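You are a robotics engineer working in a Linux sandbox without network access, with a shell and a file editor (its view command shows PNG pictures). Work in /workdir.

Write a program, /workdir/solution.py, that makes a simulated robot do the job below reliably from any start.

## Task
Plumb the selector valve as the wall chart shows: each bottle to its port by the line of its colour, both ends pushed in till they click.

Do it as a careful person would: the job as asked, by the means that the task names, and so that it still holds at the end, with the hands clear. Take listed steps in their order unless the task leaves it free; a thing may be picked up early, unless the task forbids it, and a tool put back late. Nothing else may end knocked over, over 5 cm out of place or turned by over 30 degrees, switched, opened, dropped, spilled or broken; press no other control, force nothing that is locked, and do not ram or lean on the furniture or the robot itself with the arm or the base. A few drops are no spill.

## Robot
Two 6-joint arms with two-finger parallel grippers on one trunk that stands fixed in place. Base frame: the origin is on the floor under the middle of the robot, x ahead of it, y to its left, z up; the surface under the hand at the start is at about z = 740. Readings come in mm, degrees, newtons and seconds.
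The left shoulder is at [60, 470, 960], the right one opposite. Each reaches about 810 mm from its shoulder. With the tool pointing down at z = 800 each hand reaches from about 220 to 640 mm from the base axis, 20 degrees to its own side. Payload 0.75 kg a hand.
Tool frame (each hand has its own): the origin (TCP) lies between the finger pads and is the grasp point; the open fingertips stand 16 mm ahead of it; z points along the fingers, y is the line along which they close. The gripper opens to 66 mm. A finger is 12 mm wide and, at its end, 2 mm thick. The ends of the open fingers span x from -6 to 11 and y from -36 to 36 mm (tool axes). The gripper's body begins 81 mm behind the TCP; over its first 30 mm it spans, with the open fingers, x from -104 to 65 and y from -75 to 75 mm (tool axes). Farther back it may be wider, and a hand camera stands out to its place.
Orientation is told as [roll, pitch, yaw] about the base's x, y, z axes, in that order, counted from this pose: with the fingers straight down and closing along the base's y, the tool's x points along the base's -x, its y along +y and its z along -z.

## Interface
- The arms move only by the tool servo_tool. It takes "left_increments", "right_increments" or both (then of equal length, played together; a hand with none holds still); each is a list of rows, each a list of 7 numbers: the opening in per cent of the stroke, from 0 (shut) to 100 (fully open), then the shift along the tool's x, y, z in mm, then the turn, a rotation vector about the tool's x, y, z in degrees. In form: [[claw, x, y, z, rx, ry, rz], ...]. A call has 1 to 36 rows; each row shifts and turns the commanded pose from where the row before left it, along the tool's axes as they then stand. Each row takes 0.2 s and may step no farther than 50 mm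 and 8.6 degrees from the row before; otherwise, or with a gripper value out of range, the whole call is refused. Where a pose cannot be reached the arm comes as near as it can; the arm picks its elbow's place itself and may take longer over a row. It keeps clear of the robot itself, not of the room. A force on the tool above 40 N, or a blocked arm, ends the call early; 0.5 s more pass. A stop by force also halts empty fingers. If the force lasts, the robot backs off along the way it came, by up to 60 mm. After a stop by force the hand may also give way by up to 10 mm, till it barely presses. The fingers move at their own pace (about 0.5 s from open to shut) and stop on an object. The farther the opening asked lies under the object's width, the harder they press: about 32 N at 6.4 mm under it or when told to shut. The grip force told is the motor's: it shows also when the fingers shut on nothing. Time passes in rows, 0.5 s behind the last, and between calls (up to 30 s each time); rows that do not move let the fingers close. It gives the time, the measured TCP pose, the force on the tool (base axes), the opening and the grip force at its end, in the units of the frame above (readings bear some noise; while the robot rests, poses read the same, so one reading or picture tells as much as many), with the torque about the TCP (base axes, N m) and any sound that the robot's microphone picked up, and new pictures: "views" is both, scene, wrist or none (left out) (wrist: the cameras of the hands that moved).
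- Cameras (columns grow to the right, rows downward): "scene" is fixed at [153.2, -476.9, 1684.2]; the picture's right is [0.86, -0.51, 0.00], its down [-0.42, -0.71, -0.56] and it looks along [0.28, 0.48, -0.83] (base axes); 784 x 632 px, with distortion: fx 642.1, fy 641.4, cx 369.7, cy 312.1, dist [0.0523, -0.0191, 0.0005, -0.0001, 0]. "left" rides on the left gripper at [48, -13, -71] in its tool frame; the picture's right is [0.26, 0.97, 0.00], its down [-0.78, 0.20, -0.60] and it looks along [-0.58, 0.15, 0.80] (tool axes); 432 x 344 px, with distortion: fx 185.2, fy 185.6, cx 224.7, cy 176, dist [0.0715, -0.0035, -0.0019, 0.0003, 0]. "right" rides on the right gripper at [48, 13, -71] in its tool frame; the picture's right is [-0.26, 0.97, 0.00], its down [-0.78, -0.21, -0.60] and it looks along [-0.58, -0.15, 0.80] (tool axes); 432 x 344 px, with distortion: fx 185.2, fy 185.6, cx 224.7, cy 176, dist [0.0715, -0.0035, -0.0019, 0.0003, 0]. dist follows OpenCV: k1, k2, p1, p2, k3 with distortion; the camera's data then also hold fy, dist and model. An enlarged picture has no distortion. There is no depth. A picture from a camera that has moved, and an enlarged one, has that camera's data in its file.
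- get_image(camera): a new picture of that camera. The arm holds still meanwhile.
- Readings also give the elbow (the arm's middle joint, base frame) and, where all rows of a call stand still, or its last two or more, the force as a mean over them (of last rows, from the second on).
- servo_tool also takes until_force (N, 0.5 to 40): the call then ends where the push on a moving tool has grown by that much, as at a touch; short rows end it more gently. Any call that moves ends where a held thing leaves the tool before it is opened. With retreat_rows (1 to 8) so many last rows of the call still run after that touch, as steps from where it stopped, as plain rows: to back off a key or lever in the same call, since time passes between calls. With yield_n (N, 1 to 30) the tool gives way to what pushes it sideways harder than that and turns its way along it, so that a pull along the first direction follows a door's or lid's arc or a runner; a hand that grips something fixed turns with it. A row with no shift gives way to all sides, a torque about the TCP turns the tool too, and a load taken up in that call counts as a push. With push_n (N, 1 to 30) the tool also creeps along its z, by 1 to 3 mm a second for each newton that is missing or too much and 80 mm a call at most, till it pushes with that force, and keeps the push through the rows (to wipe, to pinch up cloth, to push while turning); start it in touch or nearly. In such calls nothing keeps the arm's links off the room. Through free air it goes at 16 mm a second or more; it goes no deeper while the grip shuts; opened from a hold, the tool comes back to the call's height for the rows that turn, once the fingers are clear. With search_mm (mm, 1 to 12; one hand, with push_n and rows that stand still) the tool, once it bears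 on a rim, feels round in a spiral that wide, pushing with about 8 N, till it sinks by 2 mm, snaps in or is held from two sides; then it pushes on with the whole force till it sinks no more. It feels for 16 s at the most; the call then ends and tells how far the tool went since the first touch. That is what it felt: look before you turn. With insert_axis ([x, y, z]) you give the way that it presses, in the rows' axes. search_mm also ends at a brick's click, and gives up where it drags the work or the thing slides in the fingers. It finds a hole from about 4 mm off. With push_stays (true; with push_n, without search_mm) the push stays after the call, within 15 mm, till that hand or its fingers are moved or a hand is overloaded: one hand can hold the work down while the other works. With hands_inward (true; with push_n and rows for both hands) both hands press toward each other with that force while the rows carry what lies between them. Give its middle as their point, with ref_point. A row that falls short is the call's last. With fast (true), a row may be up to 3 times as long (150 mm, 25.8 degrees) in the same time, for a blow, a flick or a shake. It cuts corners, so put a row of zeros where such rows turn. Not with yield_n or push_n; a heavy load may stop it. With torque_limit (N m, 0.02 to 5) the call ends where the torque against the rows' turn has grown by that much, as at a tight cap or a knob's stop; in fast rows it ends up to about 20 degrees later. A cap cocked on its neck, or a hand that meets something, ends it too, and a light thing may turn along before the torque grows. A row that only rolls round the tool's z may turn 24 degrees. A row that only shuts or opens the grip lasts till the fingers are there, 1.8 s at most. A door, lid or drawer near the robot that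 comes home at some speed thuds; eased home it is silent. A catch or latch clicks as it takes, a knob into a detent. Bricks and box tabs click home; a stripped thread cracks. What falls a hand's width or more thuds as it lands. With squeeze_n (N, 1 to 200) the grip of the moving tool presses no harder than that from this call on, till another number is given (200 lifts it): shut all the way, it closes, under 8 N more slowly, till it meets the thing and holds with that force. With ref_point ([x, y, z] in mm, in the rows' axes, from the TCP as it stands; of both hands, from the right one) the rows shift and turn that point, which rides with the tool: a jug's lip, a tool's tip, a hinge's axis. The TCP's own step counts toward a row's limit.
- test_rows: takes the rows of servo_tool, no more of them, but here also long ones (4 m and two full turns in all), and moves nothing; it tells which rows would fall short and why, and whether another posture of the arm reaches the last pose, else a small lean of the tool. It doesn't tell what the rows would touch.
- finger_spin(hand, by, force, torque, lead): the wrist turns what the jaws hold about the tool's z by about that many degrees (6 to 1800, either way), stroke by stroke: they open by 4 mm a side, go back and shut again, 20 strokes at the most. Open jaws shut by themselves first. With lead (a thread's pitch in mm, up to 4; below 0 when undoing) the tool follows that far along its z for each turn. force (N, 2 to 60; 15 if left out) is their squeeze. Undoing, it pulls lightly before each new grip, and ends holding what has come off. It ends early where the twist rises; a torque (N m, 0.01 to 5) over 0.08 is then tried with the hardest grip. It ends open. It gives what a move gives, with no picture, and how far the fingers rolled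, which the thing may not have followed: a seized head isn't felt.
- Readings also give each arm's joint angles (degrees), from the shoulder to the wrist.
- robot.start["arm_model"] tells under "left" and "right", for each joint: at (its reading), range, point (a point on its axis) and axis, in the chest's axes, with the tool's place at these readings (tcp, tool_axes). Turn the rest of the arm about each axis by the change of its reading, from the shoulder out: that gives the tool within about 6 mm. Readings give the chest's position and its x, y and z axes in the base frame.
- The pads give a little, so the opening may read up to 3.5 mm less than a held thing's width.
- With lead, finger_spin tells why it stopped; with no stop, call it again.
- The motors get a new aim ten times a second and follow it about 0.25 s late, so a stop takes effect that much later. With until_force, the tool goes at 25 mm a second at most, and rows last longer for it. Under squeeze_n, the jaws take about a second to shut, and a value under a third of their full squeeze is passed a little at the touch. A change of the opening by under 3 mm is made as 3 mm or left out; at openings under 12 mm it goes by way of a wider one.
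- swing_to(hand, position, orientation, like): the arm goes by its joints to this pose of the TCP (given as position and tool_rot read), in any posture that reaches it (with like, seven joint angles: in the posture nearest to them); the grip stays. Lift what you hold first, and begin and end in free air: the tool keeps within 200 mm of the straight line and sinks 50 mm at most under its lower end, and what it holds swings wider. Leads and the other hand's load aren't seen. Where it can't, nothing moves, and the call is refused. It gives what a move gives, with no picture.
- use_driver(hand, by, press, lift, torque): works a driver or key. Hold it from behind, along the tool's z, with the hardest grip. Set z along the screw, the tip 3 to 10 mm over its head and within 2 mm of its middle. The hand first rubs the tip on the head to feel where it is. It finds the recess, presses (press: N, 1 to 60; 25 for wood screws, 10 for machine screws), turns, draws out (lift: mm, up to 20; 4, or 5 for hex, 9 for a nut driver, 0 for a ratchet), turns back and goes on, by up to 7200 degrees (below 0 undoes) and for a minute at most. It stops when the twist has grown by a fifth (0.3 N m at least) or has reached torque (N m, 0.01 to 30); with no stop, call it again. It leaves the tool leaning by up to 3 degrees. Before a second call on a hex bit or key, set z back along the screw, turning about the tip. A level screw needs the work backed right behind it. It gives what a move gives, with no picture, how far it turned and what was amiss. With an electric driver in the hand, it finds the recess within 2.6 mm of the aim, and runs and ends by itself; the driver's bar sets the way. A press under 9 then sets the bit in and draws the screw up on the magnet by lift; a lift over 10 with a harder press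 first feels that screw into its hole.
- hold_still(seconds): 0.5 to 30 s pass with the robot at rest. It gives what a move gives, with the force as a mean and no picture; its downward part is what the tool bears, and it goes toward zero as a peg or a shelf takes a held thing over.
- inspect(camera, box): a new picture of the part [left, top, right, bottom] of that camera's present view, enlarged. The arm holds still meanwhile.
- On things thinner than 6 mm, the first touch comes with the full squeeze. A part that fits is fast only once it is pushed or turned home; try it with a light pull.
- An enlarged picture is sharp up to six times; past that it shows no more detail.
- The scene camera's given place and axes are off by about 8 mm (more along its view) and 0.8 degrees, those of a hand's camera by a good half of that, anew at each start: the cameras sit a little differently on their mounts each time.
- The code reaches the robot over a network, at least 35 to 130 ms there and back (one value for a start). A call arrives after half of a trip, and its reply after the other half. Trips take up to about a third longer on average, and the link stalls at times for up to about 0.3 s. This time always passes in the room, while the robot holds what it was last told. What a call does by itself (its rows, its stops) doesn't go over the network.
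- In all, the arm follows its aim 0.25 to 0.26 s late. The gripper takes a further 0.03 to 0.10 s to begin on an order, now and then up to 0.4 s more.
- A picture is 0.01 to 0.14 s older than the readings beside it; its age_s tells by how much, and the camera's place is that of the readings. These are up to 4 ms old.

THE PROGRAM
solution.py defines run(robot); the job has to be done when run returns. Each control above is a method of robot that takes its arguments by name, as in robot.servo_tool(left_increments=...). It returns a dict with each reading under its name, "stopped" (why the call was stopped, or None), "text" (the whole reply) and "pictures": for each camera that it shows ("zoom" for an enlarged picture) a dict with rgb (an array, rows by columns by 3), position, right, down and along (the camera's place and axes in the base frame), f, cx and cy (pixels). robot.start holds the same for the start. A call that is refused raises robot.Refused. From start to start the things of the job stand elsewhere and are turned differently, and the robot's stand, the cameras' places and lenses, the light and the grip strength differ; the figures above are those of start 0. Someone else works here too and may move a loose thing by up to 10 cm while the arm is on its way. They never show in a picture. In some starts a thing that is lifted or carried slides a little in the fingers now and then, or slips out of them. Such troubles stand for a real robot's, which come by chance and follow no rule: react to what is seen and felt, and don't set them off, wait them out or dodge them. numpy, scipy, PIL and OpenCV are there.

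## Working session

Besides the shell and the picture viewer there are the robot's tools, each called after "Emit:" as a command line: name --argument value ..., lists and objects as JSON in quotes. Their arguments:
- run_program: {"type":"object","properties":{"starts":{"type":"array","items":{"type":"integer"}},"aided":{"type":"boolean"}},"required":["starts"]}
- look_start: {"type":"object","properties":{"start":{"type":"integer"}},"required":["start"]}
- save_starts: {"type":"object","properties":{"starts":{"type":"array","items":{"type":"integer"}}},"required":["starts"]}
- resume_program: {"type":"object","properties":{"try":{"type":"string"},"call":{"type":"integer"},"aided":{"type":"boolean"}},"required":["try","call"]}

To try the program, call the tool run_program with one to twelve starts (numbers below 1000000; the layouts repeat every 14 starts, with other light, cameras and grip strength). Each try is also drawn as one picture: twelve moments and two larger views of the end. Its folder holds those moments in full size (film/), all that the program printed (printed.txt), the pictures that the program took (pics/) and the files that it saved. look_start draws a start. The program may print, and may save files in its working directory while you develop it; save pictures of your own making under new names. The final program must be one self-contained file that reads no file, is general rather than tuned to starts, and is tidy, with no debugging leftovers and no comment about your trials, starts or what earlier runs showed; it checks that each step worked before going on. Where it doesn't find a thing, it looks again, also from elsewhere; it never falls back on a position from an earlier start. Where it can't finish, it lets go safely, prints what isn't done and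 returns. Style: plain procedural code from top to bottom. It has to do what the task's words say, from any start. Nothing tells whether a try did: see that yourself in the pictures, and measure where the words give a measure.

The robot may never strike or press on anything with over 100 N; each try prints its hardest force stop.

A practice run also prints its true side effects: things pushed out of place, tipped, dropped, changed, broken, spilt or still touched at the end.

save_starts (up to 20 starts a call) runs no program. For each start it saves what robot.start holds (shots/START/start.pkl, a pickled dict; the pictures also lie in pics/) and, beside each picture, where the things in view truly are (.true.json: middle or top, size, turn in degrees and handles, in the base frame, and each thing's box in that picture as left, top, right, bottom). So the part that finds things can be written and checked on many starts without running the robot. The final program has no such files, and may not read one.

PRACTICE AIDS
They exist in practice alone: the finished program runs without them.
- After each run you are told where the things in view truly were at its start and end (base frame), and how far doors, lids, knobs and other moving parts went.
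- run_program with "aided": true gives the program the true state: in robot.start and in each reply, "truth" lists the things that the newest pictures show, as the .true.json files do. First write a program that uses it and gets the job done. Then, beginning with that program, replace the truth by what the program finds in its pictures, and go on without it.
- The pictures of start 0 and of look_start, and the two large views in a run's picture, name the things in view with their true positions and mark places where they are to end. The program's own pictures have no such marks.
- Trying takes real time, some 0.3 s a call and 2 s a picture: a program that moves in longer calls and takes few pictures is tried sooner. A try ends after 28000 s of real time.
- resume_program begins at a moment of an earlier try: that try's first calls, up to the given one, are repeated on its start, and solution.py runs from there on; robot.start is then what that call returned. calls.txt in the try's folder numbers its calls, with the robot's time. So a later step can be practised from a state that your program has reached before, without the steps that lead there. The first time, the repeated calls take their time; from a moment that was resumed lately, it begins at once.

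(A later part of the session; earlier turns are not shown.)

```bash
cd /workdir && wc -l src/*.py && cat src/a_base.py src/b_see.py src/c_face.py
```

```text
  180 src/a_base.py
  219 src/b_see.py
  196 src/c_face.py
   29 src/c_wall.py
  231 src/d_move.py
  131 src/e_survey.py
  136 src/f_find.py
  174 src/g_grip.py
  133 src/h_plug.py
  103 src/i_job.py
 1532 total
"""Plumb the selector valve as the wall chart shows.

Units are mm, degrees and newtons.  A pose is a pair (position, axes); the axes are the columns of a matrix.
"""
from itertools import permutations, product
from types import SimpleNamespace

import cv2
import numpy as np
from scipy.optimize import least_squares, linear_sum_assignment
from scipy.spatial.transform import Rotation

HANDS = ("left", "right")
SIDE = {"left": 1.0, "right": -1.0}
UP = np.array([0.0, 0.0, 1.0])
TOOL_DOWN = np.diag([-1.0, 1.0, -1.0])
TABLE = 740.0
STROKE = 66.0
TIP = np.array([9.0, 0.0, 15.5])        # tool frame: midway between the fingertip corners that face the camera
JOINTS = [0, 1, 3, 4, 5, 6]
PLAY = np.array([[-0.12, -1.8, -0.7, -0.18, -0.1, -0.15],      # how far friction and weight let each joint trail its command,
                 [0.2, -0.25, 0.05, 0.12, 0.28, 0.18]])        # turning down and turning up
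STIFFNESS = np.array([2.4, 2.8, 3.0, 1.7, 1.7, 0.5])            # N m for each degree that a joint trails
ERROR_SPREAD = np.array([1.0, 1.5, 1.5, 2.5, 2.5, 2.5, 0.7, 0.7, 0.7])      # joint readings, and the camera's turn

# Points on the outside of a gripper that is a little open, in its tool frame.
HULL = np.concatenate([np.linspace((a[0], side * a[1], a[2]), (b[0], side * b[1], b[2]), 5) for side in (-1, 1) for a, b in (
    ((-6, 16, 16), (-28, 36, -55)), ((11, 16, 16), (28, 36, -55)), ((-22, 0, -78), (-22, 75, -78)), ((22, 0, -78), (22, 75, -78)),
    ((-22, 75, -106), (22, 75, -106)), ((-48, 22, -96), (-85, 22, -96)), ((-106, 22, -124), (-106, 22, -143)),
    ((72, 0, -74), (72, 35, -74)), ((-35, 35, -140), (-35, 35, -200)))])
BULK = HULL[HULL[:, 2] < -30]           # the same without the ends of the fingers
STAND = (-500, -700, 0), (190, 700, 840)        # a box round the robot's stand, with a margin

HUES = {"red": 0.0, "yellow": 44.0, "green": 133.0, "blue": 222.0, "purple": 270.0}

# A plug's frame lies in the middle of its eight-sided body, with x along the pin.
PLUG_RADIUS = 6.5
PLUG_HALF = 13.0
PIN_END = 23.0
COLLAR_END = -23.0
HOME = -7.8                             # how far out from the face the end of a pin is that has clicked in
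PLUG_BOX = np.array(list(product((COLLAR_END - 6, PIN_END), (-7, 7), (-7, 7))))

# A face's frame lies in the middle of its row of sockets: x to the right, y up, z out towards the robot.
# Over each socket is a mark: a coloured label on the bottle station, a number on the valve.
FACE_OF = {"left": "station", "right": "valve"}
SOCKET_HEIGHT = 40.0
FACES = {"station": dict(width=270.0, pitch=50.0, mark_size=(46.0, 16.0),
                         boxes=[((-135, -40, -100), (135, 39, 0)), ((-125, 39, -75), (125, 135, -26))]),
         "valve": dict(width=240.0, pitch=43.1, mark_size=(17.6, 24.0),
                       boxes=[((-120, -40, -100), (120, 53, 0)), ((-25, 53, -75), (25, 76, -25))])}
FACE_UNKNOWN = np.array([100, 100, 100, 3, 3, 30.0])
FACE_MOVED = np.array([100, 100, 1.5, 0.3, 0.3, 30])
FACE_KNOWN = np.array([2, 2, 2, 0.3, 0.3, 0.3])
MARK_PLACE = {**{colour: (0.0, 24.0) for colour in HUES},
              1: (-0.1, 26.6), 2: (-0.1, 27.4), 3: (0.7, 27.9), 4: (0.8, 27.6), 5: (-0.2, 28.4)}
DIGITS = """
..###... .+####.. ..####.. ....##+. .######.
.####... .######. .######. ...####. .######.
.+.##... .#+..##. .##..##+ ..+####. .##.....
...##... .....##. .....##. ..##+##. .##+#+..
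...##... ....##+. ...###+. .##.+##. .######.
...##... ...###.. ...####. +#+.+##. .#+..##+
...##... ..##+... .....##+ ######## .....+#+
...##... .##+.... +##..+#+ ######## +#+..##+
.++####. +######. .######. ....+##. .######.
+######+ .######+ ..####+. .....#+. ..####..
"""
GLYPHS = np.array([[[".+#".index(c) / 2 for c in word] for word in row.split()]
                   for row in DIGITS.strip().splitlines()], np.float32).transpose(1, 0, 2)


class Trouble(Exception):
    """A step did not work."""


# ---------------------------------------------------------------- geometry

def turn(vector):
    return Rotation.from_rotvec(vector, degrees=True).as_matrix()


def turn_vector(matrix):
    return Rotation.from_matrix(matrix).as_rotvec(degrees=True)


def unit(vector):
    return vector / np.linalg.norm(vector)


def heading(vector):
    return np.degrees(np.arctan2(vector[1], vector[0]))


def swing(start, end):
    """The shortest turn that takes one direction into another."""
    axis = np.cross(unit(start), unit(end))
    return turn(axis / max(np.linalg.norm(axis), 1e-9) * np.degrees(np.arctan2(np.linalg.norm(axis), unit(start) @ unit(end))))


def tool_axes(yaw, tilt, lean=0.0):
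    """Fingers tilted forward along a heading, the hand leaning sideways about that heading."""
    return turn([0, 0, yaw]) @ turn([lean, 0, 0]) @ turn([0, -tilt, 0]) @ TOOL_DOWN


def chain(outer, inner):
    return outer[0] + outer[1] @ inner[0], outer[1] @ inner[1]


def inverse(pose):
    return -pose[1].T @ pose[0], pose[1].T


def placed(pose, points):
    return pose[0] + np.asarray(points, float) @ pose[1].T


# ---------------------------------------------------------------- arm model

def forward(arm, angles):
    """The tool's pose at these joint angles, its Jacobian and the joints' places."""
    shift, axes, lines = np.zeros(3), np.eye(3), []
    for point, axis, change in zip(arm.points, arm.axes, angles - arm.rest):
        lines.append((shift + axes @ point, axes @ axis))
        step = cv2.Rodrigues(axis * np.radians(change))[0]
        shift, axes = shift + axes @ (point - step @ point), axes @ step
    pose = chain((shift, axes), arm.rest_pose)
    points, directions = np.array(lines).transpose(1, 0, 2)
    return pose, np.hstack([np.radians(np.cross(directions, pose[0] - points)), directions]).T, points


def solve(arm, pose, seed):
    """Joint angles near the seed that give the pose, or None."""
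    angles = np.array(seed, float)
    for _ in range(40):
        at, jacobian, _ = forward(arm, angles)
        miss = np.r_[pose[0] - at[0], turn_vector(pose[1] @ at[1].T)]
        if np.abs(miss).max() < 0.005:
            return angles
        step = np.linalg.lstsq(jacobian, miss, rcond=1e-6)[0]
        angles += step * min(1.0, 15.0 / max(np.abs(step).max(), 1e-9))
    return None


def new_arm(start, hand):
    """An arm's model and state.  errors holds what its joint readings lack and how its camera is turned."""
    model = start["arm_model"][hand]
    chest = np.array(start["chest position"])
    arm = SimpleNamespace(
        hand=hand, points=np.array(model["point"])[JOINTS] + chest,
        axes=np.array([unit(np.array(model["axis"][j])) for j in JOINTS]),
        rest=np.array(model["at"])[JOINTS], limits=np.array(model["range"])[JOINTS],
        rest_pose=(np.array(model["tcp"]) + chest, Rotation.from_matrix(np.array(model["tool_axes"]).T).as_matrix()),
        errors=np.zeros(9), camera_shift=np.zeros(3), play=PLAY.copy(), claw=100.0, held=None, sightings=[], clutter=np.zeros((0, 3)))
    take_reading(arm, start)
    arm.aim = forward(arm, arm.angles)[0]
    arm.mount = chain(inverse(arm.aim), camera_pose(start["pictures"][hand]))
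    return arm


def take_reading(arm, reply):
    """Note an arm's readings.  The joint angles are worked out from the tool's pose, which is told more finely."""
    hand = arm.hand
    axes = Rotation.from_euler("xyz", reply[hand + "_tool_rot"], degrees=True).as_matrix() @ TOOL_DOWN
    rough = np.array(reply[hand + "_joint angles"])[JOINTS]
    fine = solve(arm, (np.array(reply[hand + "_position"]), axes), rough)
    arm.angles = rough if fine is None else fine
    arm.gap = reply[hand + "_finger_gap"]
    arm.force = np.array(reply[hand + "_contact_force"])


def tool_pose(arm):
    return forward(arm, arm.angles + arm.errors[:6])[0]


def eye_pose(arm, angles, errors):
    """The pose of a hand's camera.  Its turn is counted about the fingertips, whose place in its view is known."""
    twist = turn(errors[6:])
    mount = TIP + twist @ (arm.mount[0] + arm.camera_shift - TIP), twist @ arm.mount[1]
    return chain(forward(arm, angles + errors[:6])[0], mount)

# ---------------------------------------------------------------- pictures

def camera_pose(picture):
    axes = np.array([picture["right"], picture["down"], picture["along"]], float).T
    return np.array(picture["position"], float), Rotation.from_matrix(axes).as_matrix()


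def white_point(picture):
    """The colour cast of a camera, from the bright and nearly grey parts of a picture."""
    pixels = picture["rgb"].reshape(-1, 3).astype(np.float32)
    top = pixels.max(1)
    grey = (top - pixels.min(1) < 0.3 * top) & (top >= np.percentile(top, 60)) & (top < 250)
    if grey.sum() < 200:
        return np.ones(3, np.float32)
    return np.median(pixels[grey] / pixels[grey].mean(1, keepdims=True), axis=0)


def make_view(cell, camera, picture):
    """A colour-balanced picture with its lens and the best known pose of its camera."""
    view = SimpleNamespace(image=picture["rgb"].astype(np.float32) / cell.white[camera], pose=camera_pose(picture),
                           focal=np.array([picture["f"], picture.get("fy", picture["f"])]),
                           centre=np.array([picture["cx"], picture["cy"]]),
                           dist=np.array(picture.get("dist", np.zeros(5)), float))
    if camera in HANDS:
        arm = cell.arms[camera]
        angles = solve(arm, chain(view.pose, inverse(arm.mount)), arm.angles)
        view.angles = arm.angles if angles is None else angles
        view.tool = forward(arm, view.angles + arm.errors[:6])[0]
        view.pose = eye_pose(arm, view.angles, arm.errors)
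    return view


def project(view, points):
    local = (np.asarray(points, float) - view.pose[0]) @ view.pose[1]
    x, y = np.moveaxis(local[..., :2] / np.maximum(local[..., 2:], 1.0), -1, 0)
    k1, k2, p1, p2, k3 = view.dist
    r2 = np.minimum(x * x + y * y, 4.0)
    radial = 1 + r2 * (k1 + r2 * (k2 + r2 * k3))
    bent = np.stack([x * radial + 2 * p1 * x * y + p2 * (r2 + 2 * x * x),
                     y * radial + p1 * (r2 + 2 * y * y) + 2 * p2 * x * y], -1)
    return bent * view.focal + view.centre


def in_view(view, points):
    pixels = project(view, points)
    return np.all((pixels > 0) & (pixels < view.image.shape[1::-1]))


def rays(view, pixels):
    plain = (np.asarray(pixels, float).reshape(-1, 1, 2) - view.centre) / view.focal
    flat = cv2.undistortPoints(plain, np.eye(3), view.dist).reshape(-1, 2)
    return np.c_[flat, np.ones(len(flat))] @ view.pose[1].T


def pixels_per_mm(view, point):
    return view.focal[0] / max((point - view.pose[0]) @ view.pose[1][:, 2], 20.0)


def flatten(view, frame, x_range, y_range, scale):
    """The picture as it lies on the x-y plane of a frame, and each new pixel's x and y there."""
    x, y = np.meshgrid(np.arange(*x_range, 1 / scale), np.arange(*y_range[::-1], -1 / scale))
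    return sample(view.image, project(view, placed(frame, np.stack([x, y, 0 * x], -1)))), np.stack([x, y], -1)


def colour_mask(image, colour, least=0.42, window=5, fade=0.5):
    """Pixels of one line colour; the mask's edge lies where the colour has faded to that share."""
    hue, saturation, value = cv2.split(cv2.cvtColor(cv2.GaussianBlur(image, (0, 0), 0.7), cv2.COLOR_RGB2HSV))
    near = np.abs((hue - HUES[colour] + 180) % 360 - 180) < (15 if colour == "blue" else 22)
    chroma = np.where(near, saturation * value, 0).astype(np.float32)
    sure = near & (saturation > least) & (chroma > 18)
    peak = cv2.dilate(np.where(sure, chroma, 0).astype(np.float32), np.ones((window, window)))
    return ((peak > 0) & (chroma > fade * peak)).astype(np.uint8)


def disc(radius):
    size = 2 * max(1, int(round(radius))) + 1
    return cv2.getStructuringElement(cv2.MORPH_ELLIPSE, (size, size))


def sample(image, pixels):
    """The image's values at a table of pixels; zero outside it."""
    return cv2.remap(image, pixels.astype(np.float32), None, cv2.INTER_LINEAR)


def peak_offset(score, row, column):
    """Where the top of a peak lies within its pixel, as (columns, rows)."""
    if not (0 < row < score.shape[0] - 1 and 0 < column < score.shape[1] - 1):
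        return np.zeros(2)
    lines = score[row, column - 1:column + 2], score[row - 1:row + 2, column]
    return np.array([0.5 * (a - c) / min(a - 2 * b + c, -1e-9) for a, b, c in lines])


# ---------------------------------------------------------------- fingertips

def fingertip_shift(view, gap):
    """How far the camera sits from where it is said to be, seen from the two fingertip corners; or None."""
    scale = 6.0
    plane = chain(view.tool, (TIP, np.eye(3)))
    x, y = np.meshgrid(np.arange(-7, 3, 1 / scale), np.arange(5, -5, -1 / scale))
    corners = []
    for side in (-1, 1):
        image, grid = flatten(view, plane, (-19, 15), (side * gap / 2 - 16, side * gap / 2 + 16), scale)
        darkness = 1 - np.clip(image.max(2) + np.ptp(image, axis=2), 0, 0.8 * np.percentile(image.max(2), 85)) / 255
        shape = cv2.GaussianBlur(((side * y > 0) & (x < -0.4 * np.maximum(side * y - 0.5, 0))).astype(np.float32), (0, 0), 1.2)
        score = cv2.matchTemplate(darkness.astype(np.float32), shape, cv2.TM_CCOEFF_NORMED)
        row, column = np.unravel_index(score.argmax(), score.shape)
        if score[row, column] < 0.8:
            return None
        corners.append(grid[row, column] - [x[0, 0], y[0, 0]] + peak_offset(score, row, column) * [1, -1] / scale)
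    apart = corners[1] - corners[0]
    if abs(apart[0]) > 2.0 or abs(apart[1] / gap - 1) > 0.15:
        return None
    camera = chain(inverse(view.tool), view.pose)[0]
    middle = TIP + np.r_[np.mean(corners, axis=0), 0]
    return TIP - camera - (middle - camera) * gap / apart[1]


# ---------------------------------------------------------------- plugs

def plug_model():
    """Points on a plug's edges as (place, direction, both normals) and on its skin as (place, normal, coloured)."""
    ahead = np.array([1.0, 0.0, 0.0])
    edges, skin = [], []
    for angle in range(0, 360, 45):
        flat, next_flat, last, corner = (turn([angle + more, 0, 0])[:, 2] for more in (0, 45, -22.5, 22.5))
        front, back, neck, tail = [[x * ahead + radius * side / np.cos(np.pi / 8) for side in (last, corner)] for x, radius in
                                   ((PLUG_HALF, PLUG_RADIUS), (-PLUG_HALF, PLUG_RADIUS), (-PLUG_HALF, 3.8), (COLLAR_END, 2.0))]
        cone = unit(flat - 0.18 * ahead)
        for (a, b), normals, count in ((front, (flat, ahead), 4), (back, (flat, -ahead), 4), (neck, (cone, cone), 3),
                                       (tail, (cone, cone), 2), ((front[1], back[1]), (flat, next_flat), 8)):
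            edges += [[a + (b - a) * share, unit(b - a), *normals] for share in (np.arange(count) + 0.5) / count]
        skin += [[x * ahead + radius * flat, flat, np.full(3, coloured)] for x, radius, coloured in
< truncated lines 326-340 >
...lour, guess, spread, seed=0):
    """Fit a plug's edges and colours to a view by narrowing down a cloud of poses.

    spread tells how far the guess may be off: along the line of sight, then along and about the plug's axes.
    Gives the pose and how well it fits, from 0 to 2.
    """
    random = np.random.default_rng(seed)
    (edges, directions, normals, next_normals), (skin, skin_normals, coloured) = PLUG_EDGES, PLUG_SKIN
    brightness, colouring = np.sqrt(view.image + 4), tint(view.image, colour)
    sight = np.r_[unit((guess[0] - view.pose[0]) @ guess[1]), 0, 0, 0] * spread[0]
    mean, cloud = np.zeros(6), np.diag(np.square(spread[1:])) + np.outer(sight, sight)
    weights = np.linalg.inv(cloud)
    for count, blur in zip([900] + [300] * 13, np.geomspace(1.0, 0.1, 14)):
        blur = max(blur * pixels_per_mm(view, guess[0]), 0.8)
        smooth = cv2.GaussianBlur(brightness, (0, 0), blur)
        pose = chain(guess, (mean[:3], turn(mean[3:])))
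        eye = (view.pose[0] - pose[0]) @ pose[1]
        seen = np.maximum(((eye - edges) * normals).sum(1), ((eye - edges) * next_normals).sum(1)) > 0.05 * np.linalg.norm(eye)
        lit = ((eye - skin) * skin_normals).sum(1) > 0.3 * np.hypot(*eye[1:])
        if not lit.any():
            return guess, 0.0
        run = project(view, placed(pose, edges[seen] + 0.1 * directions[seen])) - project(view, placed(pose, edges[seen]))
        run = (run / (np.linalg.norm(run, axis=1, keepdims=True) + 1e-9)).astype(np.float32)
        trials = np.r_[[mean], random.multivariate_normal(mean, cloud, count)]
        points = trials[:, None, :3] + np.r_[edges[seen], skin[lit]] @ turn(trials[:, 3:]).transpose(0, 2, 1)
        on_edges, on_skin = np.split(project(view, placed(guess, points)), [seen.sum()], axis=1)
        x, y = (sample(cv2.Sobel(smooth, cv2.CV_32F, dx, 1 - dx), on_edges) * blur / 8 for dx in (1, 0))
        across, along = (np.linalg.norm(slope, axis=-1) for slope in (x * run[:, 1:] - y * run[:, :1], x * run[:, :1] + y * run[:, 1:]))
        sharp = np.maximum(across - along, 0)
        shade = sample(cv2.GaussianBlur(colouring, (0, 0), blur), on_skin)
        quality = (sharp / (sharp + 0.15)).mean(1) + 1 - np.abs(shade - coloured[lit, 0]).mean(1)
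        best = trials[np.argsort(0.005 * (trials @ weights * trials).sum(1) - quality)[:25]]
        step = best.mean(0) - mean
        mean, cloud = mean + step, 0.25 * cloud + 0.75 * (np.cov(best.T) + 0.5 * np.outer(step, step))
    return chain(guess, (mean[:3], turn(mean[3:]))), quality[0]


def best_fit(view, colour, guesses, spread):
    """The best of several fits, fitted once more from where it ended."""
    fits = [fit_plug(view, colour, guess, spread, seed) for seed, guess in enumerate(guesses)]
    fits.append(fit_plug(view, colour, max(fits, key=lambda fit: fit[1])[0], 0.4 * np.array(spread)))
    return max(fits, key=lambda fit: fit[1])


def plug_guesses(view, colour, level):
    """Poses at which a plug of this colour seems to lie with its middle at that height, the likeliest first."""
    colouring = tint(view.image, colour)
    mask = cv2.morphologyEx((colouring > 0.6).astype(np.uint8), cv2.MORPH_CLOSE, np.ones((2, 2)))
    if not len(rows):
        return []
    depth = (level - view.pose[0][2]) / np.minimum(rays(view, np.c_[columns, rows])[:, 2], -1e-3)
    thickness = np.zeros(mask.shape, np.float32)
    thickness[rows, columns] = cv2.distanceTransform(mask, cv2.DIST_L2, 5)[rows, columns] * depth / view.focal[0]
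    pattern = np.array([[x, y, 0.0, weight / len(xs) / len(ys)] for xs, ys, weight in (
        (range(-10, 11, 2), (-4, 0, 4), 2.0), (range(-10, 11, 4), (-12, 12), -1.0), ((-27, -30, -33), range(-3, 4), 1.5),
        ((-19, -21), (-1, 0, 1), -0.5), ((26, 29, 32), (-2, 0, 2), -0.5)) for x in xs for y in ys])
    turns = turn([[0, 0, yaw] for yaw in range(0, 360, 10)])
    guesses = []
    for row, column in np.argwhere((thickness > 4.0) & (thickness < 14) & (thickness == cv2.dilate(thickness, disc(4)))):
        ray = rays(view, [column, row])[0]
        if unit(ray)[2] > -0.25:
            continue
        spot = view.pose[0] + ray * (level - view.pose[0][2]) / ray[2]
        poses = [(spot + shift * axes[:, 0], axes) for axes in turns for shift in (-8, -4, 0, 4, 8)]
        likeness = sample(colouring, project(view, [placed(pose, pattern[:, :3]) for pose in poses])) @ pattern[:, 3]
        guesses.append((likeness.max(), poses[likeness.argmax()]))
    apart = []
    for likeness, pose in sorted(guesses, key=lambda guess: -guess[0]):
        if likeness > 1.0 and all(np.linalg.norm(pose[0] - other[0]) > 18 for other in apart):
            apart.append(pose)
    return apart

# ---------------------------------------------------------------- the faces of the station and the valve

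def face_axes(yaw):
    """The axes of an upright face whose sockets lead in along this heading."""
    return turn([0, 0, yaw]) @ np.array([[0.0, 0, -1], [-1, 0, 0], [0, 1, 0]])


def socket_place(kind, index):
    return np.array([(index - 2) * FACES[kind]["pitch"], 0.0, 0.0])


def mark_place(kind, index, name):
    return socket_place(kind, index) + [*MARK_PLACE[name], 0.0]


def digit_scores(mask):
    """How much an upright blob looks like each of the digits 1 to 5."""
    left, top, width, height = cv2.boundingRect(mask)
    patch = cv2.getRectSubPix(mask.astype(np.float32), (max(int(0.8 * height), 2), height),
                              (left + (width - 1) / 2, top + (height - 1) / 2))
    small = cv2.resize(patch, (8, 10), interpolation=cv2.INTER_AREA)
    return np.array([cv2.matchTemplate(small, glyph, cv2.TM_CCOEFF_NORMED)[0, 0] for glyph in GLYPHS])


def print_mask(image, size):
    """Light print of about this size in pixels on a dark ground; the edge lies at half its contrast."""
    grey = cv2.GaussianBlur(image.min(2), (0, 0), 0.6)
    window = np.ones((int(size) | 1,) * 2)
    ground = cv2.morphologyEx(grey, cv2.MORPH_OPEN, window)
    peak = cv2.dilate(grey - ground, window)
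    return ((peak > 0.6 * ground + 12) & (grey - ground > 0.5 * peak)).astype(np.uint8)


def mark_blobs(image, kind, size):
    """Blobs that may be marks, as (name, middle, filled mask, box)."""
    if kind == "station":
        masks = {colour: cv2.morphologyEx(colour_mask(image, colour, 0.25, int(size / 2) | 3, 0.4), cv2.MORPH_CLOSE, disc(size / 3))
                 for colour in HUES}
    else:
        masks = {None: print_mask(image, size)}
    for name, mask in masks.items():
        count, labels, stats, _ = cv2.connectedComponentsWithStats(mask)
        for label in range(1, count):
            left, top, width, height, area = stats[label]
            if area < 10 or max(width, height) < 0.6 * size:
                continue
            blob = np.pad((labels[top:top + height, left:left + width] == label).astype(np.uint8), height)
            if name:
                cv2.fillConvexPoly(blob, cv2.convexHull(cv2.findNonZero(blob)), 1)
            middle = cv2.findNonZero(blob)[:, 0].mean(0) + [left - height, top - height]
            yield name, middle, blob, (width, height)


def find_marks(image, grid, kind, scale, slack):
    """The whole marks in a flattened face, as (name, place)."""
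    wide, high = FACES[kind]["mark_size"]
    marks = []
    for name, middle, blob, size in mark_blobs(image, kind, 10 * scale):
        width, height = np.array(size) / scale
        if name:
            whole = abs(width - wide) < 2 + slack * wide and abs(blob.sum() / scale ** 2 / wide / high - 1) < 0.12 + 2 * slack
        else:
            scores = digit_scores(blob)
            name = int(scores.argmax()) + 1
            whole = abs(height - high) < 1.5 + 1.5 * slack * high and abs(width - wide) < 3 + slack * high and scores.max() > 0.8 - 2 * slack
        if whole:
            marks.append((name, grid[0, 0] + middle * [1, -1] / scale))
    return marks


def find_sockets(image, grid, kind, scale, close=False):
    """Round holes in a flattened face, as (likeness, place), the best first.

    From close by, the valve's glossy face mirrors the hand, so that only the thin light ring round a port stands out.
    """
    reach = int(5.5 * scale)
    radius = np.hypot(*np.mgrid[-reach:reach + 1, -reach:reach + 1]) / scale
    grey = cv2.GaussianBlur(image.mean(2), (0, 0), 0.25 * scale)
    radii, shades = (3.0, 3.8), (-1.0, -0.4) if kind == "station" else (-0.6, 1.0)
    if close and kind == "valve":
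        grey, radii, shades = cv2.morphologyEx(grey, cv2.MORPH_TOPHAT, disc(scale)), (3.3, 4.0), (0.0, 4.0)
    shape = cv2.GaussianBlur(np.select([radius < limit for limit in radii], shades, 0).astype(np.float32), (0, 0), (0.2 if close else 0.45) * scale)
    score = cv2.matchTemplate(grey, shape, cv2.TM_CCOEFF_NORMED) * (cv2.matchTemplate(grey, shape, cv2.TM_CCOEFF) > 3 * scale ** 2)
    tops = np.argwhere((score > (0.8 if kind == "station" else 0.6)) & (score == cv2.dilate(score, disc(3 * scale))))
    found = [(score[row, column], grid[row + reach, column + reach] + peak_offset(score, row, column) * [1, -1] / scale)
             for row, column in tops]
    return sorted(found, key=lambda socket: -socket[0])


def match_face(kind, names, marks, sockets, slack):
    """The largest set of (model place, seen place) that agree on one shift, turn and scale of a flattened face."""
    named = [(complex(*mark_place(kind, names.index(name), name)[:2]), complex(*at)) for name, at in marks if name in names]
    pairs = np.array(named + [(complex(*socket_place(kind, index)[:2]), complex(*at)) for index in range(5) for at in sockets])
    best, most = [], 0
    for (model, seen), (other_model, other_seen) in product(named, pairs):
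        if abs(other_model - model) < 20:
            continue
        factor = (other_seen - seen) / (other_model - model)
        if abs(factor - 1) > 0.05 + slack:
            continue
        off = np.abs(seen + factor * (pairs[:, 0] - model) - pairs[:, 1]) / (1.5 + slack * (10 + 0.1 * np.abs(pairs[:, 0] - model)))
        chosen = {pairs[i, 0]: i for i in np.argsort(-off) if off[i] < 1}
        if len(chosen) - off[list(chosen.values())].mean() > most:
            best, most = pairs[list(chosen.values())], len(chosen) - off[list(chosen.values())].mean()
    return [np.array([[place.real, place.imag, 0.0] for place in pair]) for pair in best]


def fit_face(view, kind, names, guess, spread):
    """The pose of a face as this view shows it, with the points that tell it and their pixels; or None.

    names are its marks from left to right.  spread tells how far the guess may be off, along and about the
    base's axes; the more of the pose is open, the more points it takes.
    """
    scale, face = 3.0, guess
    half = FACES[kind]["width"] / 2
    upright = face_axes(heading(-guess[1][:, 2]))
    near, any_height = spread[0] < 10, spread[2] > 10
    for slack in (0.03, 0.0) if near else (0.2, 0.06, 0.0):
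        margin = 10 + 200 * slack
        image, grid = flatten(view, face, (-half - margin, half + margin), (-margin, 40 + margin), scale)
        sockets = [at for _, at in find_sockets(image, grid, kind, scale)[:10]]
        pairs = match_face(kind, names, find_marks(image, grid, kind, scale, slack), sockets, slack)
        if len(pairs) < (3 if near else 4):
            return None
        models, places = np.array(pairs).transpose(1, 0, 2)
        seen = project(view, placed(face, places))
        noise = max(0.15 * pixels_per_mm(view, face[0]), 0.2)

        def moved(change):
            return guess[0] + change[:3], turn(change[3:]) @ upright

        def residuals(change):
            return np.r_[(project(view, placed(moved(change), models)) - seen).ravel() / noise, change / spread]

        fit = least_squares(residuals, least_squares(residuals, np.zeros(6)).x, loss="soft_l1")
        face = moved(fit.x)
    good = np.abs(fit.fun[:-6]).reshape(-1, 2).max(1) < 3
    if good.sum() < (3 if near else 4) or not near and np.ptp(models[good, 0]) < 80:
        return None
    if any_height and (good.sum() < 5 or (models[good, 1] == 0).sum() < 2):
        return None
    return face, models[good], seen[good]


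def calibrate(arm, face):
    """Find the arm's errors and the face's pose that explain all its sightings of that face."""
    yaw = heading(-face[1][:, 2])
    scales = [pixels_per_mm(view, face[0]) for view, _, _ in arm.sightings]

    def moved(change):
        return face[0] + change[9:12], face_axes(yaw + change[12])

    def residuals(change):
        errors = arm.errors + change[:9]
        parts = [errors / ERROR_SPREAD]
        for (view, models, seen), scale in zip(arm.sightings, scales):
            view.pose = eye_pose(arm, view.angles, errors)
            off = (project(view, placed(moved(change), models)) - seen) / scale
            parts += [off.mean(0) / 0.6, (off - off.mean(0)).ravel() / 0.25]
        return np.concatenate(parts)

    fit = least_squares(residuals, np.zeros(13), loss="soft_l1", f_scale=2.0)
    arm.errors = arm.errors + fit.x[:9]
    return moved(fit.x), np.sqrt(np.mean(fit.fun ** 2))


def face_guesses(view, kind, names):
    """Rows of evenly spaced marks at the right height, as (names from left to right, pose), the best first."""
    blobs = [(name, middle) for name, middle, blob, size in mark_blobs(view.image, kind, 7) if max(size) < 110]
    if len(blobs) < 3:
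        return []
    pixels = np.array([middle for _, middle in blobs])
    directions = rays(view, pixels)
    pitch = FACES[kind]["pitch"]
    rise = MARK_PLACE["red" if kind == "station" else 3][1]
    drop = view.pose[0][2] - TABLE - SOCKET_HEIGHT - rise
    spots = directions / np.maximum(-directions[:, 2:], 1e-3)
    guesses = []
    for a, b in permutations(np.nonzero(directions[:, 2] < -0.15)[0], 2):
        along = spots[b] - spots[a]
        for first, last in ((0, 4), (0, 3), (1, 4), (0, 2), (2, 4))[:5 if names else 1]:
            depth = (last - first) * pitch / np.linalg.norm(along)
            if abs(depth - drop) > 20 + 0.25 * drop or abs(heading(along) + 90) > 60:
                continue
            row = view.pose[0] + depth * spots[a] + np.outer(np.arange(5) - first, unit(along) * pitch)
            apart = np.linalg.norm(project(view, row)[:, None] - pixels, axis=2) / pixels_per_mm(view, row[2])
            hits = apart.min(1) < 13
            seen = [blobs[i][0] for i in apart.argmin(1)] if kind == "station" else [1, 2, 3, 4, 5]
            if names:
                hits &= [found == name for found, name in zip(seen, names)]
            if hits.sum() >= 3 if names else hits.all() and len(set(seen)) == 5:
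                guesses.append((hits.sum() - abs(depth - drop) / 50, names or seen,
                                (row[2] - rise * UP, face_axes(heading(along) + 90))))
    return [guess[1:] for guess in sorted(guesses, key=lambda guess: -guess[0])]
```

```bash
cd /workdir && cat src/h_plug.py src/i_job.py
```

```text
# ---------------------------------------------------------------- pushing a plug in

LOOKOUTS = ((0.4, 100, 50), (0.9, 115, 80), (0.0, 115, 65))     # share of the way to the face's middle, up, out
PUSHES = (0, 2, 3.5, 5, 6.5, 8, 9.5, 11, 12.5, 14, 16, 18, 21, 24, 28, 32, 36)


def socket_pose(arm, socket, lean, place):
    return chain(plug_at(socket, lean, place), inverse(arm.held))


def pin_place(arm, socket):
    return placed(chain(inverse(socket), chain(tool_pose(arm), arm.held)), [PIN_END, 0, 0])


def easiest_lean(cell, hand, socket, places):
    """How far the hand leans sideways to hold its plug at these places with the most ease."""
    arm = cell.arms[hand]

    def leeway(lean):
        poses = [socket_pose(arm, socket, lean, place) for place in places]
        return min(min(freedom(arm, pose), 5 + clearance(cell, placed(pose, BULK))) for pose in poses)

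    lean = max((-SIDE[hand] * lean for lean in range(-10, 46, 5)), key=lambda lean: min(leeway(lean), 20.0) - 0.3 * abs(lean))
    note("   lean", lean, round(leeway(lean)))
    if leeway(lean) < 2:
        raise Trouble(f"the {hand} hand has no room at its socket")
    return lean


def lookout_pose(cell, hand, colour, lookout):
    """A pose over a socket from which the hand sees the face past the plug that it holds."""
    socket = socket_of(cell, hand, colour)
    place = np.array(lookout) * [placed(inverse(socket), cell.faces[hand][0])[0], 1, 1]
    return socket_pose(cell.arms[hand], socket, easiest_lean(cell, hand, socket, [place]), place)


def carry(cell, hand, colour):
    """Bring a hand's plug over its socket; the other hand keeps its end out of the way with the line slack."""
    goals = {hand: lookout_pose(cell, hand, colour, LOOKOUTS[0])}
    partner = cell.arms[other(hand)]
    if partner.held:
        work = placed(socket_of(cell, hand, colour), [0, 50, 40])
        socket = socket_of(cell, partner.hand, colour)
        poses = [socket_pose(partner, socket, 0.0, (right, 70, out)) for right in range(-260, 261, 20) for out in (80, 130)]
        goals[partner.hand] = min((pose for pose in poses if SIDE[hand] * (work - pose[0])[1] > 0), key=lambda pose: (
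            abs(np.linalg.norm(pose[0] - work) - 340) + 10 * max(20 - ease(cell, partner.hand, pose), 0)))
    travel(cell, goals, 15)


def sight_socket(cell, hand, colour):
    """The frame of the socket for the held plug, as it is seen now."""
    for lookout in LOOKOUTS:
        pose = lookout_pose(cell, hand, colour, lookout)
        if miss(tool_pose(cell.arms[hand]), pose)[0] > 15:
            travel(cell, {hand: pose}, 15)
        face = check_face(cell, hand)
        if face:
            return socket_of(cell, hand, colour, face)
    raise Trouble(f"the {FACE_OF[hand]} is not to be seen where it stood")


def aiming_place(arm, lean):
    """Where the pin waits in front of a socket so that the camera sees the hole over the plug."""
    out = 16.0
    sight = placed(inverse(arm.held), arm.mount[0] + arm.camera_shift) - [PLUG_HALF, 0, PLUG_RADIUS]
    slope = (out + PIN_END - PLUG_HALF) * sight / sight[0]
    _, left, up = turn([lean, 0, 0]) @ [0.0, -slope[1], min(0.0, -11.0 - PLUG_RADIUS - slope[2])]
    return -left, up, out


def aim_at_hole(cell, hand, socket):
    """The socket's frame, shifted across the line of sight to where its hole is seen; or None."""
    view = zoom(cell, hand, [socket[0]], 15)
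    holes = find_sockets(*flatten(view, socket, (-12, 12), (-12, 12), 4.0), FACE_OF[hand], 4.0, close=True)
    note("   hole", [(round(float(q), 2), p) for q, p in holes])
    if not holes:
        return None
    shift = socket[1][:, :2] @ holes[0][1]
    sight = unit(socket[0] + shift - view.pose[0])
    return socket[0] + shift - sight * (shift @ sight), socket[1]


def push_home(cell, hand, socket, lean):
    """Feel the pin into the hole and push it home, a little harder each time; tells whether it clicked.

    The hand tends to ride up, which jams the pin, so it is held down a little.  The firm pushes are short,
    since a lasting one would slide the box over the table.
    """
    arm, inward = cell.arms[hand], -socket[1][:, 2]
    cell.heard = ""
    pin = pin_place(arm, socket)
    for force in PUSHES:
        near, far = (socket_pose(arm, socket, lean, (0, 0, pin[2] - stroke)) for stroke in (1.5, 4.0))
        down = -UP * np.clip(2 + pin[1], 0, 4) * (pin[2] < -1.5)
        if pin[2] < -3.5 or force > 10:
            push, rest = pressing(arm, far, (force + 3) * inward + down), pressing(arm, near, 0.6 * force * inward + down)
            hindrance = drive(cell, {hand: [push, rest, rest]}, fast=True)
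        else:
            hindrance = press(cell, hand, near, force * inward + down)
        pin = pin_place(arm, socket)
        note("   push", force, pin, arm.force @ socket[1])
        if hindrance or "snap" in cell.heard or pin[2] < HOME - 4 or np.hypot(*pin[:2]) > 4.5:
            break
    note("   jab", f"{force}{'' if 'snap' in cell.heard else 'X'}", pin)
    press(cell, hand, socket_pose(arm, socket, lean, (0, 0, pin[2])), np.zeros(3))
    return "snap" in cell.heard and "pop" not in cell.heard


def plug_in(cell, hand, colour):
    """Push the held plug into its socket till it clicks, let go and see that it stays."""
    arm = cell.arms[hand]
    for attempt in range(4):
        socket = sight_socket(cell, hand, colour)
        check_hold(cell, hand, colour)
        if not -14 < placed(inverse(arm.held), TIP)[0] < 2:
            raise Trouble(f"the {colour} plug has slid too far in the {hand} hand")
        lean = easiest_lean(cell, hand, socket, [(0, 0, HOME), (0, 30, 24)])
        travel(cell, {hand: socket_pose(arm, socket, lean, (0, 30, 24))}, 15)
        move(cell, {hand: socket_pose(arm, socket, lean, aiming_place(arm, lean))}, 8)
        check_hold(cell, hand, colour)
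        hole = aim_at_hole(cell, hand, socket)
        if hole or attempt > 0:
            socket = hole or socket
            for out in (8, 3):
                move(cell, {hand: socket_pose(arm, socket, lean, (0, 0, out))}, 4)
            cell.tried.add((hand, colour))
            if push_home(cell, hand, socket, lean):
                let_go(cell, hand)
                check_seats(cell, hand, [colour])
                return
            move(cell, {hand: socket_pose(arm, socket, lean, (*pin_place(arm, socket)[:2], 16))}, 6)
    raise Trouble(f"the {colour} plug does not click into the {FACE_OF[hand]}")

# ---------------------------------------------------------------- the job

def worked(step, *arguments):
    """Carry out a step and tell whether it worked."""
    try:
        step(*arguments)
    except Trouble as trouble:
        print(trouble)
        note("TROUBLE", step.__name__, trouble)
        return False
    return True


def withdraw(cell, hand, colour):
    """Lay down what a hand holds, and take it to its place of rest."""
    arm = cell.arms[hand]
    if arm.held and gripping(arm):
        worked(lay_down, cell, hand, colour)
    if arm.claw < 100:
        worked(let_go, cell, hand)
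    arm.claw = 100.0
    worked(travel, cell, {hand: rest_pose(hand)})
    worked(swing_to, cell, hand, rest_pose(hand))


def open_ends(cell, colour):
    return [hand for hand in HANDS if (hand, colour) not in cell.seated]


def holders(cell):
    return [hand for hand in HANDS if cell.arms[hand].held]


def take_line(cell, colour):
    """Take up the open ends of a line, both at once if that can be done."""
    for attempt, hand in product(range(4), open_ends(cell, colour)):
        if hand in holders(cell):
            continue
        note(colour, "pick", hand)
        if attempt >= 2 and holders(cell):
            worked(drag_line, cell, other(hand))
        if not worked(pick_up, cell, hand, colour):
            withdraw(cell, hand, colour)
    if holders(cell):
        draw_back(cell, holders(cell), 25, 60)
    for hand in holders(cell):
        if not worked(check_hold, cell, hand, colour):
            withdraw(cell, hand, colour)


def plumb(cell, colour):
    """Plug in the open ends of a line.  An end that is lost or will not go in is taken up anew."""
    for _ in range(4):
        if not open_ends(cell, colour):
            return
        worked(take_line, cell, colour)
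        if not holders(cell):
            return
        for hand in holders(cell):
            note(colour, "insert", hand)
            if worked(carry, cell, hand, colour):
                worked(plug_in, cell, hand, colour)
            withdraw(cell, hand, colour)


def prepare(cell):
    """Read the chart, and find the station and the valve."""
    for hand in HANDS:
        swing_to(cell, hand, rest_pose(hand))
    cell.ports = read_chart(cell)
    note(cell.ports)
    for hand in HANDS:
        find_fingertips(cell, hand)
        survey(cell, hand)
        note(hand, len(cell.arms[hand].sightings), cell.arms[hand].errors, cell.faces[hand][0], heading(-cell.faces[hand][1][:, 2]))
        travel(cell, {hand: rest_pose(hand)})


def plumb_all(cell):
    prepare(cell)
    order = far_to_near(cell)
    checkpoint(cell, "ready", order=order)
    for _ in range(3):
        for colour in order:
            plumb(cell, colour)
            checkpoint(cell, colour, order=order)
        for hand in HANDS:
            worked(check_seats, cell, hand, [colour for colour in order if (hand, colour) in cell.tried])
            withdraw(cell, hand, None)
        if len(cell.seated) == 2 * len(HUES):
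            return


def run(robot):
    robot = begin(robot)
    cell = new_cell(robot)
    if not worked(plumb_all, cell):
        for hand in HANDS:
            withdraw(cell, hand, None)
    missing = [f"{colour} at the {FACE_OF[hand]}" for colour in HUES for hand in open_ends(cell, colour)]
    print("not done: " + ", ".join(missing) if missing else "all five lines are plugged in at both ends")
    note("END", missing)
```

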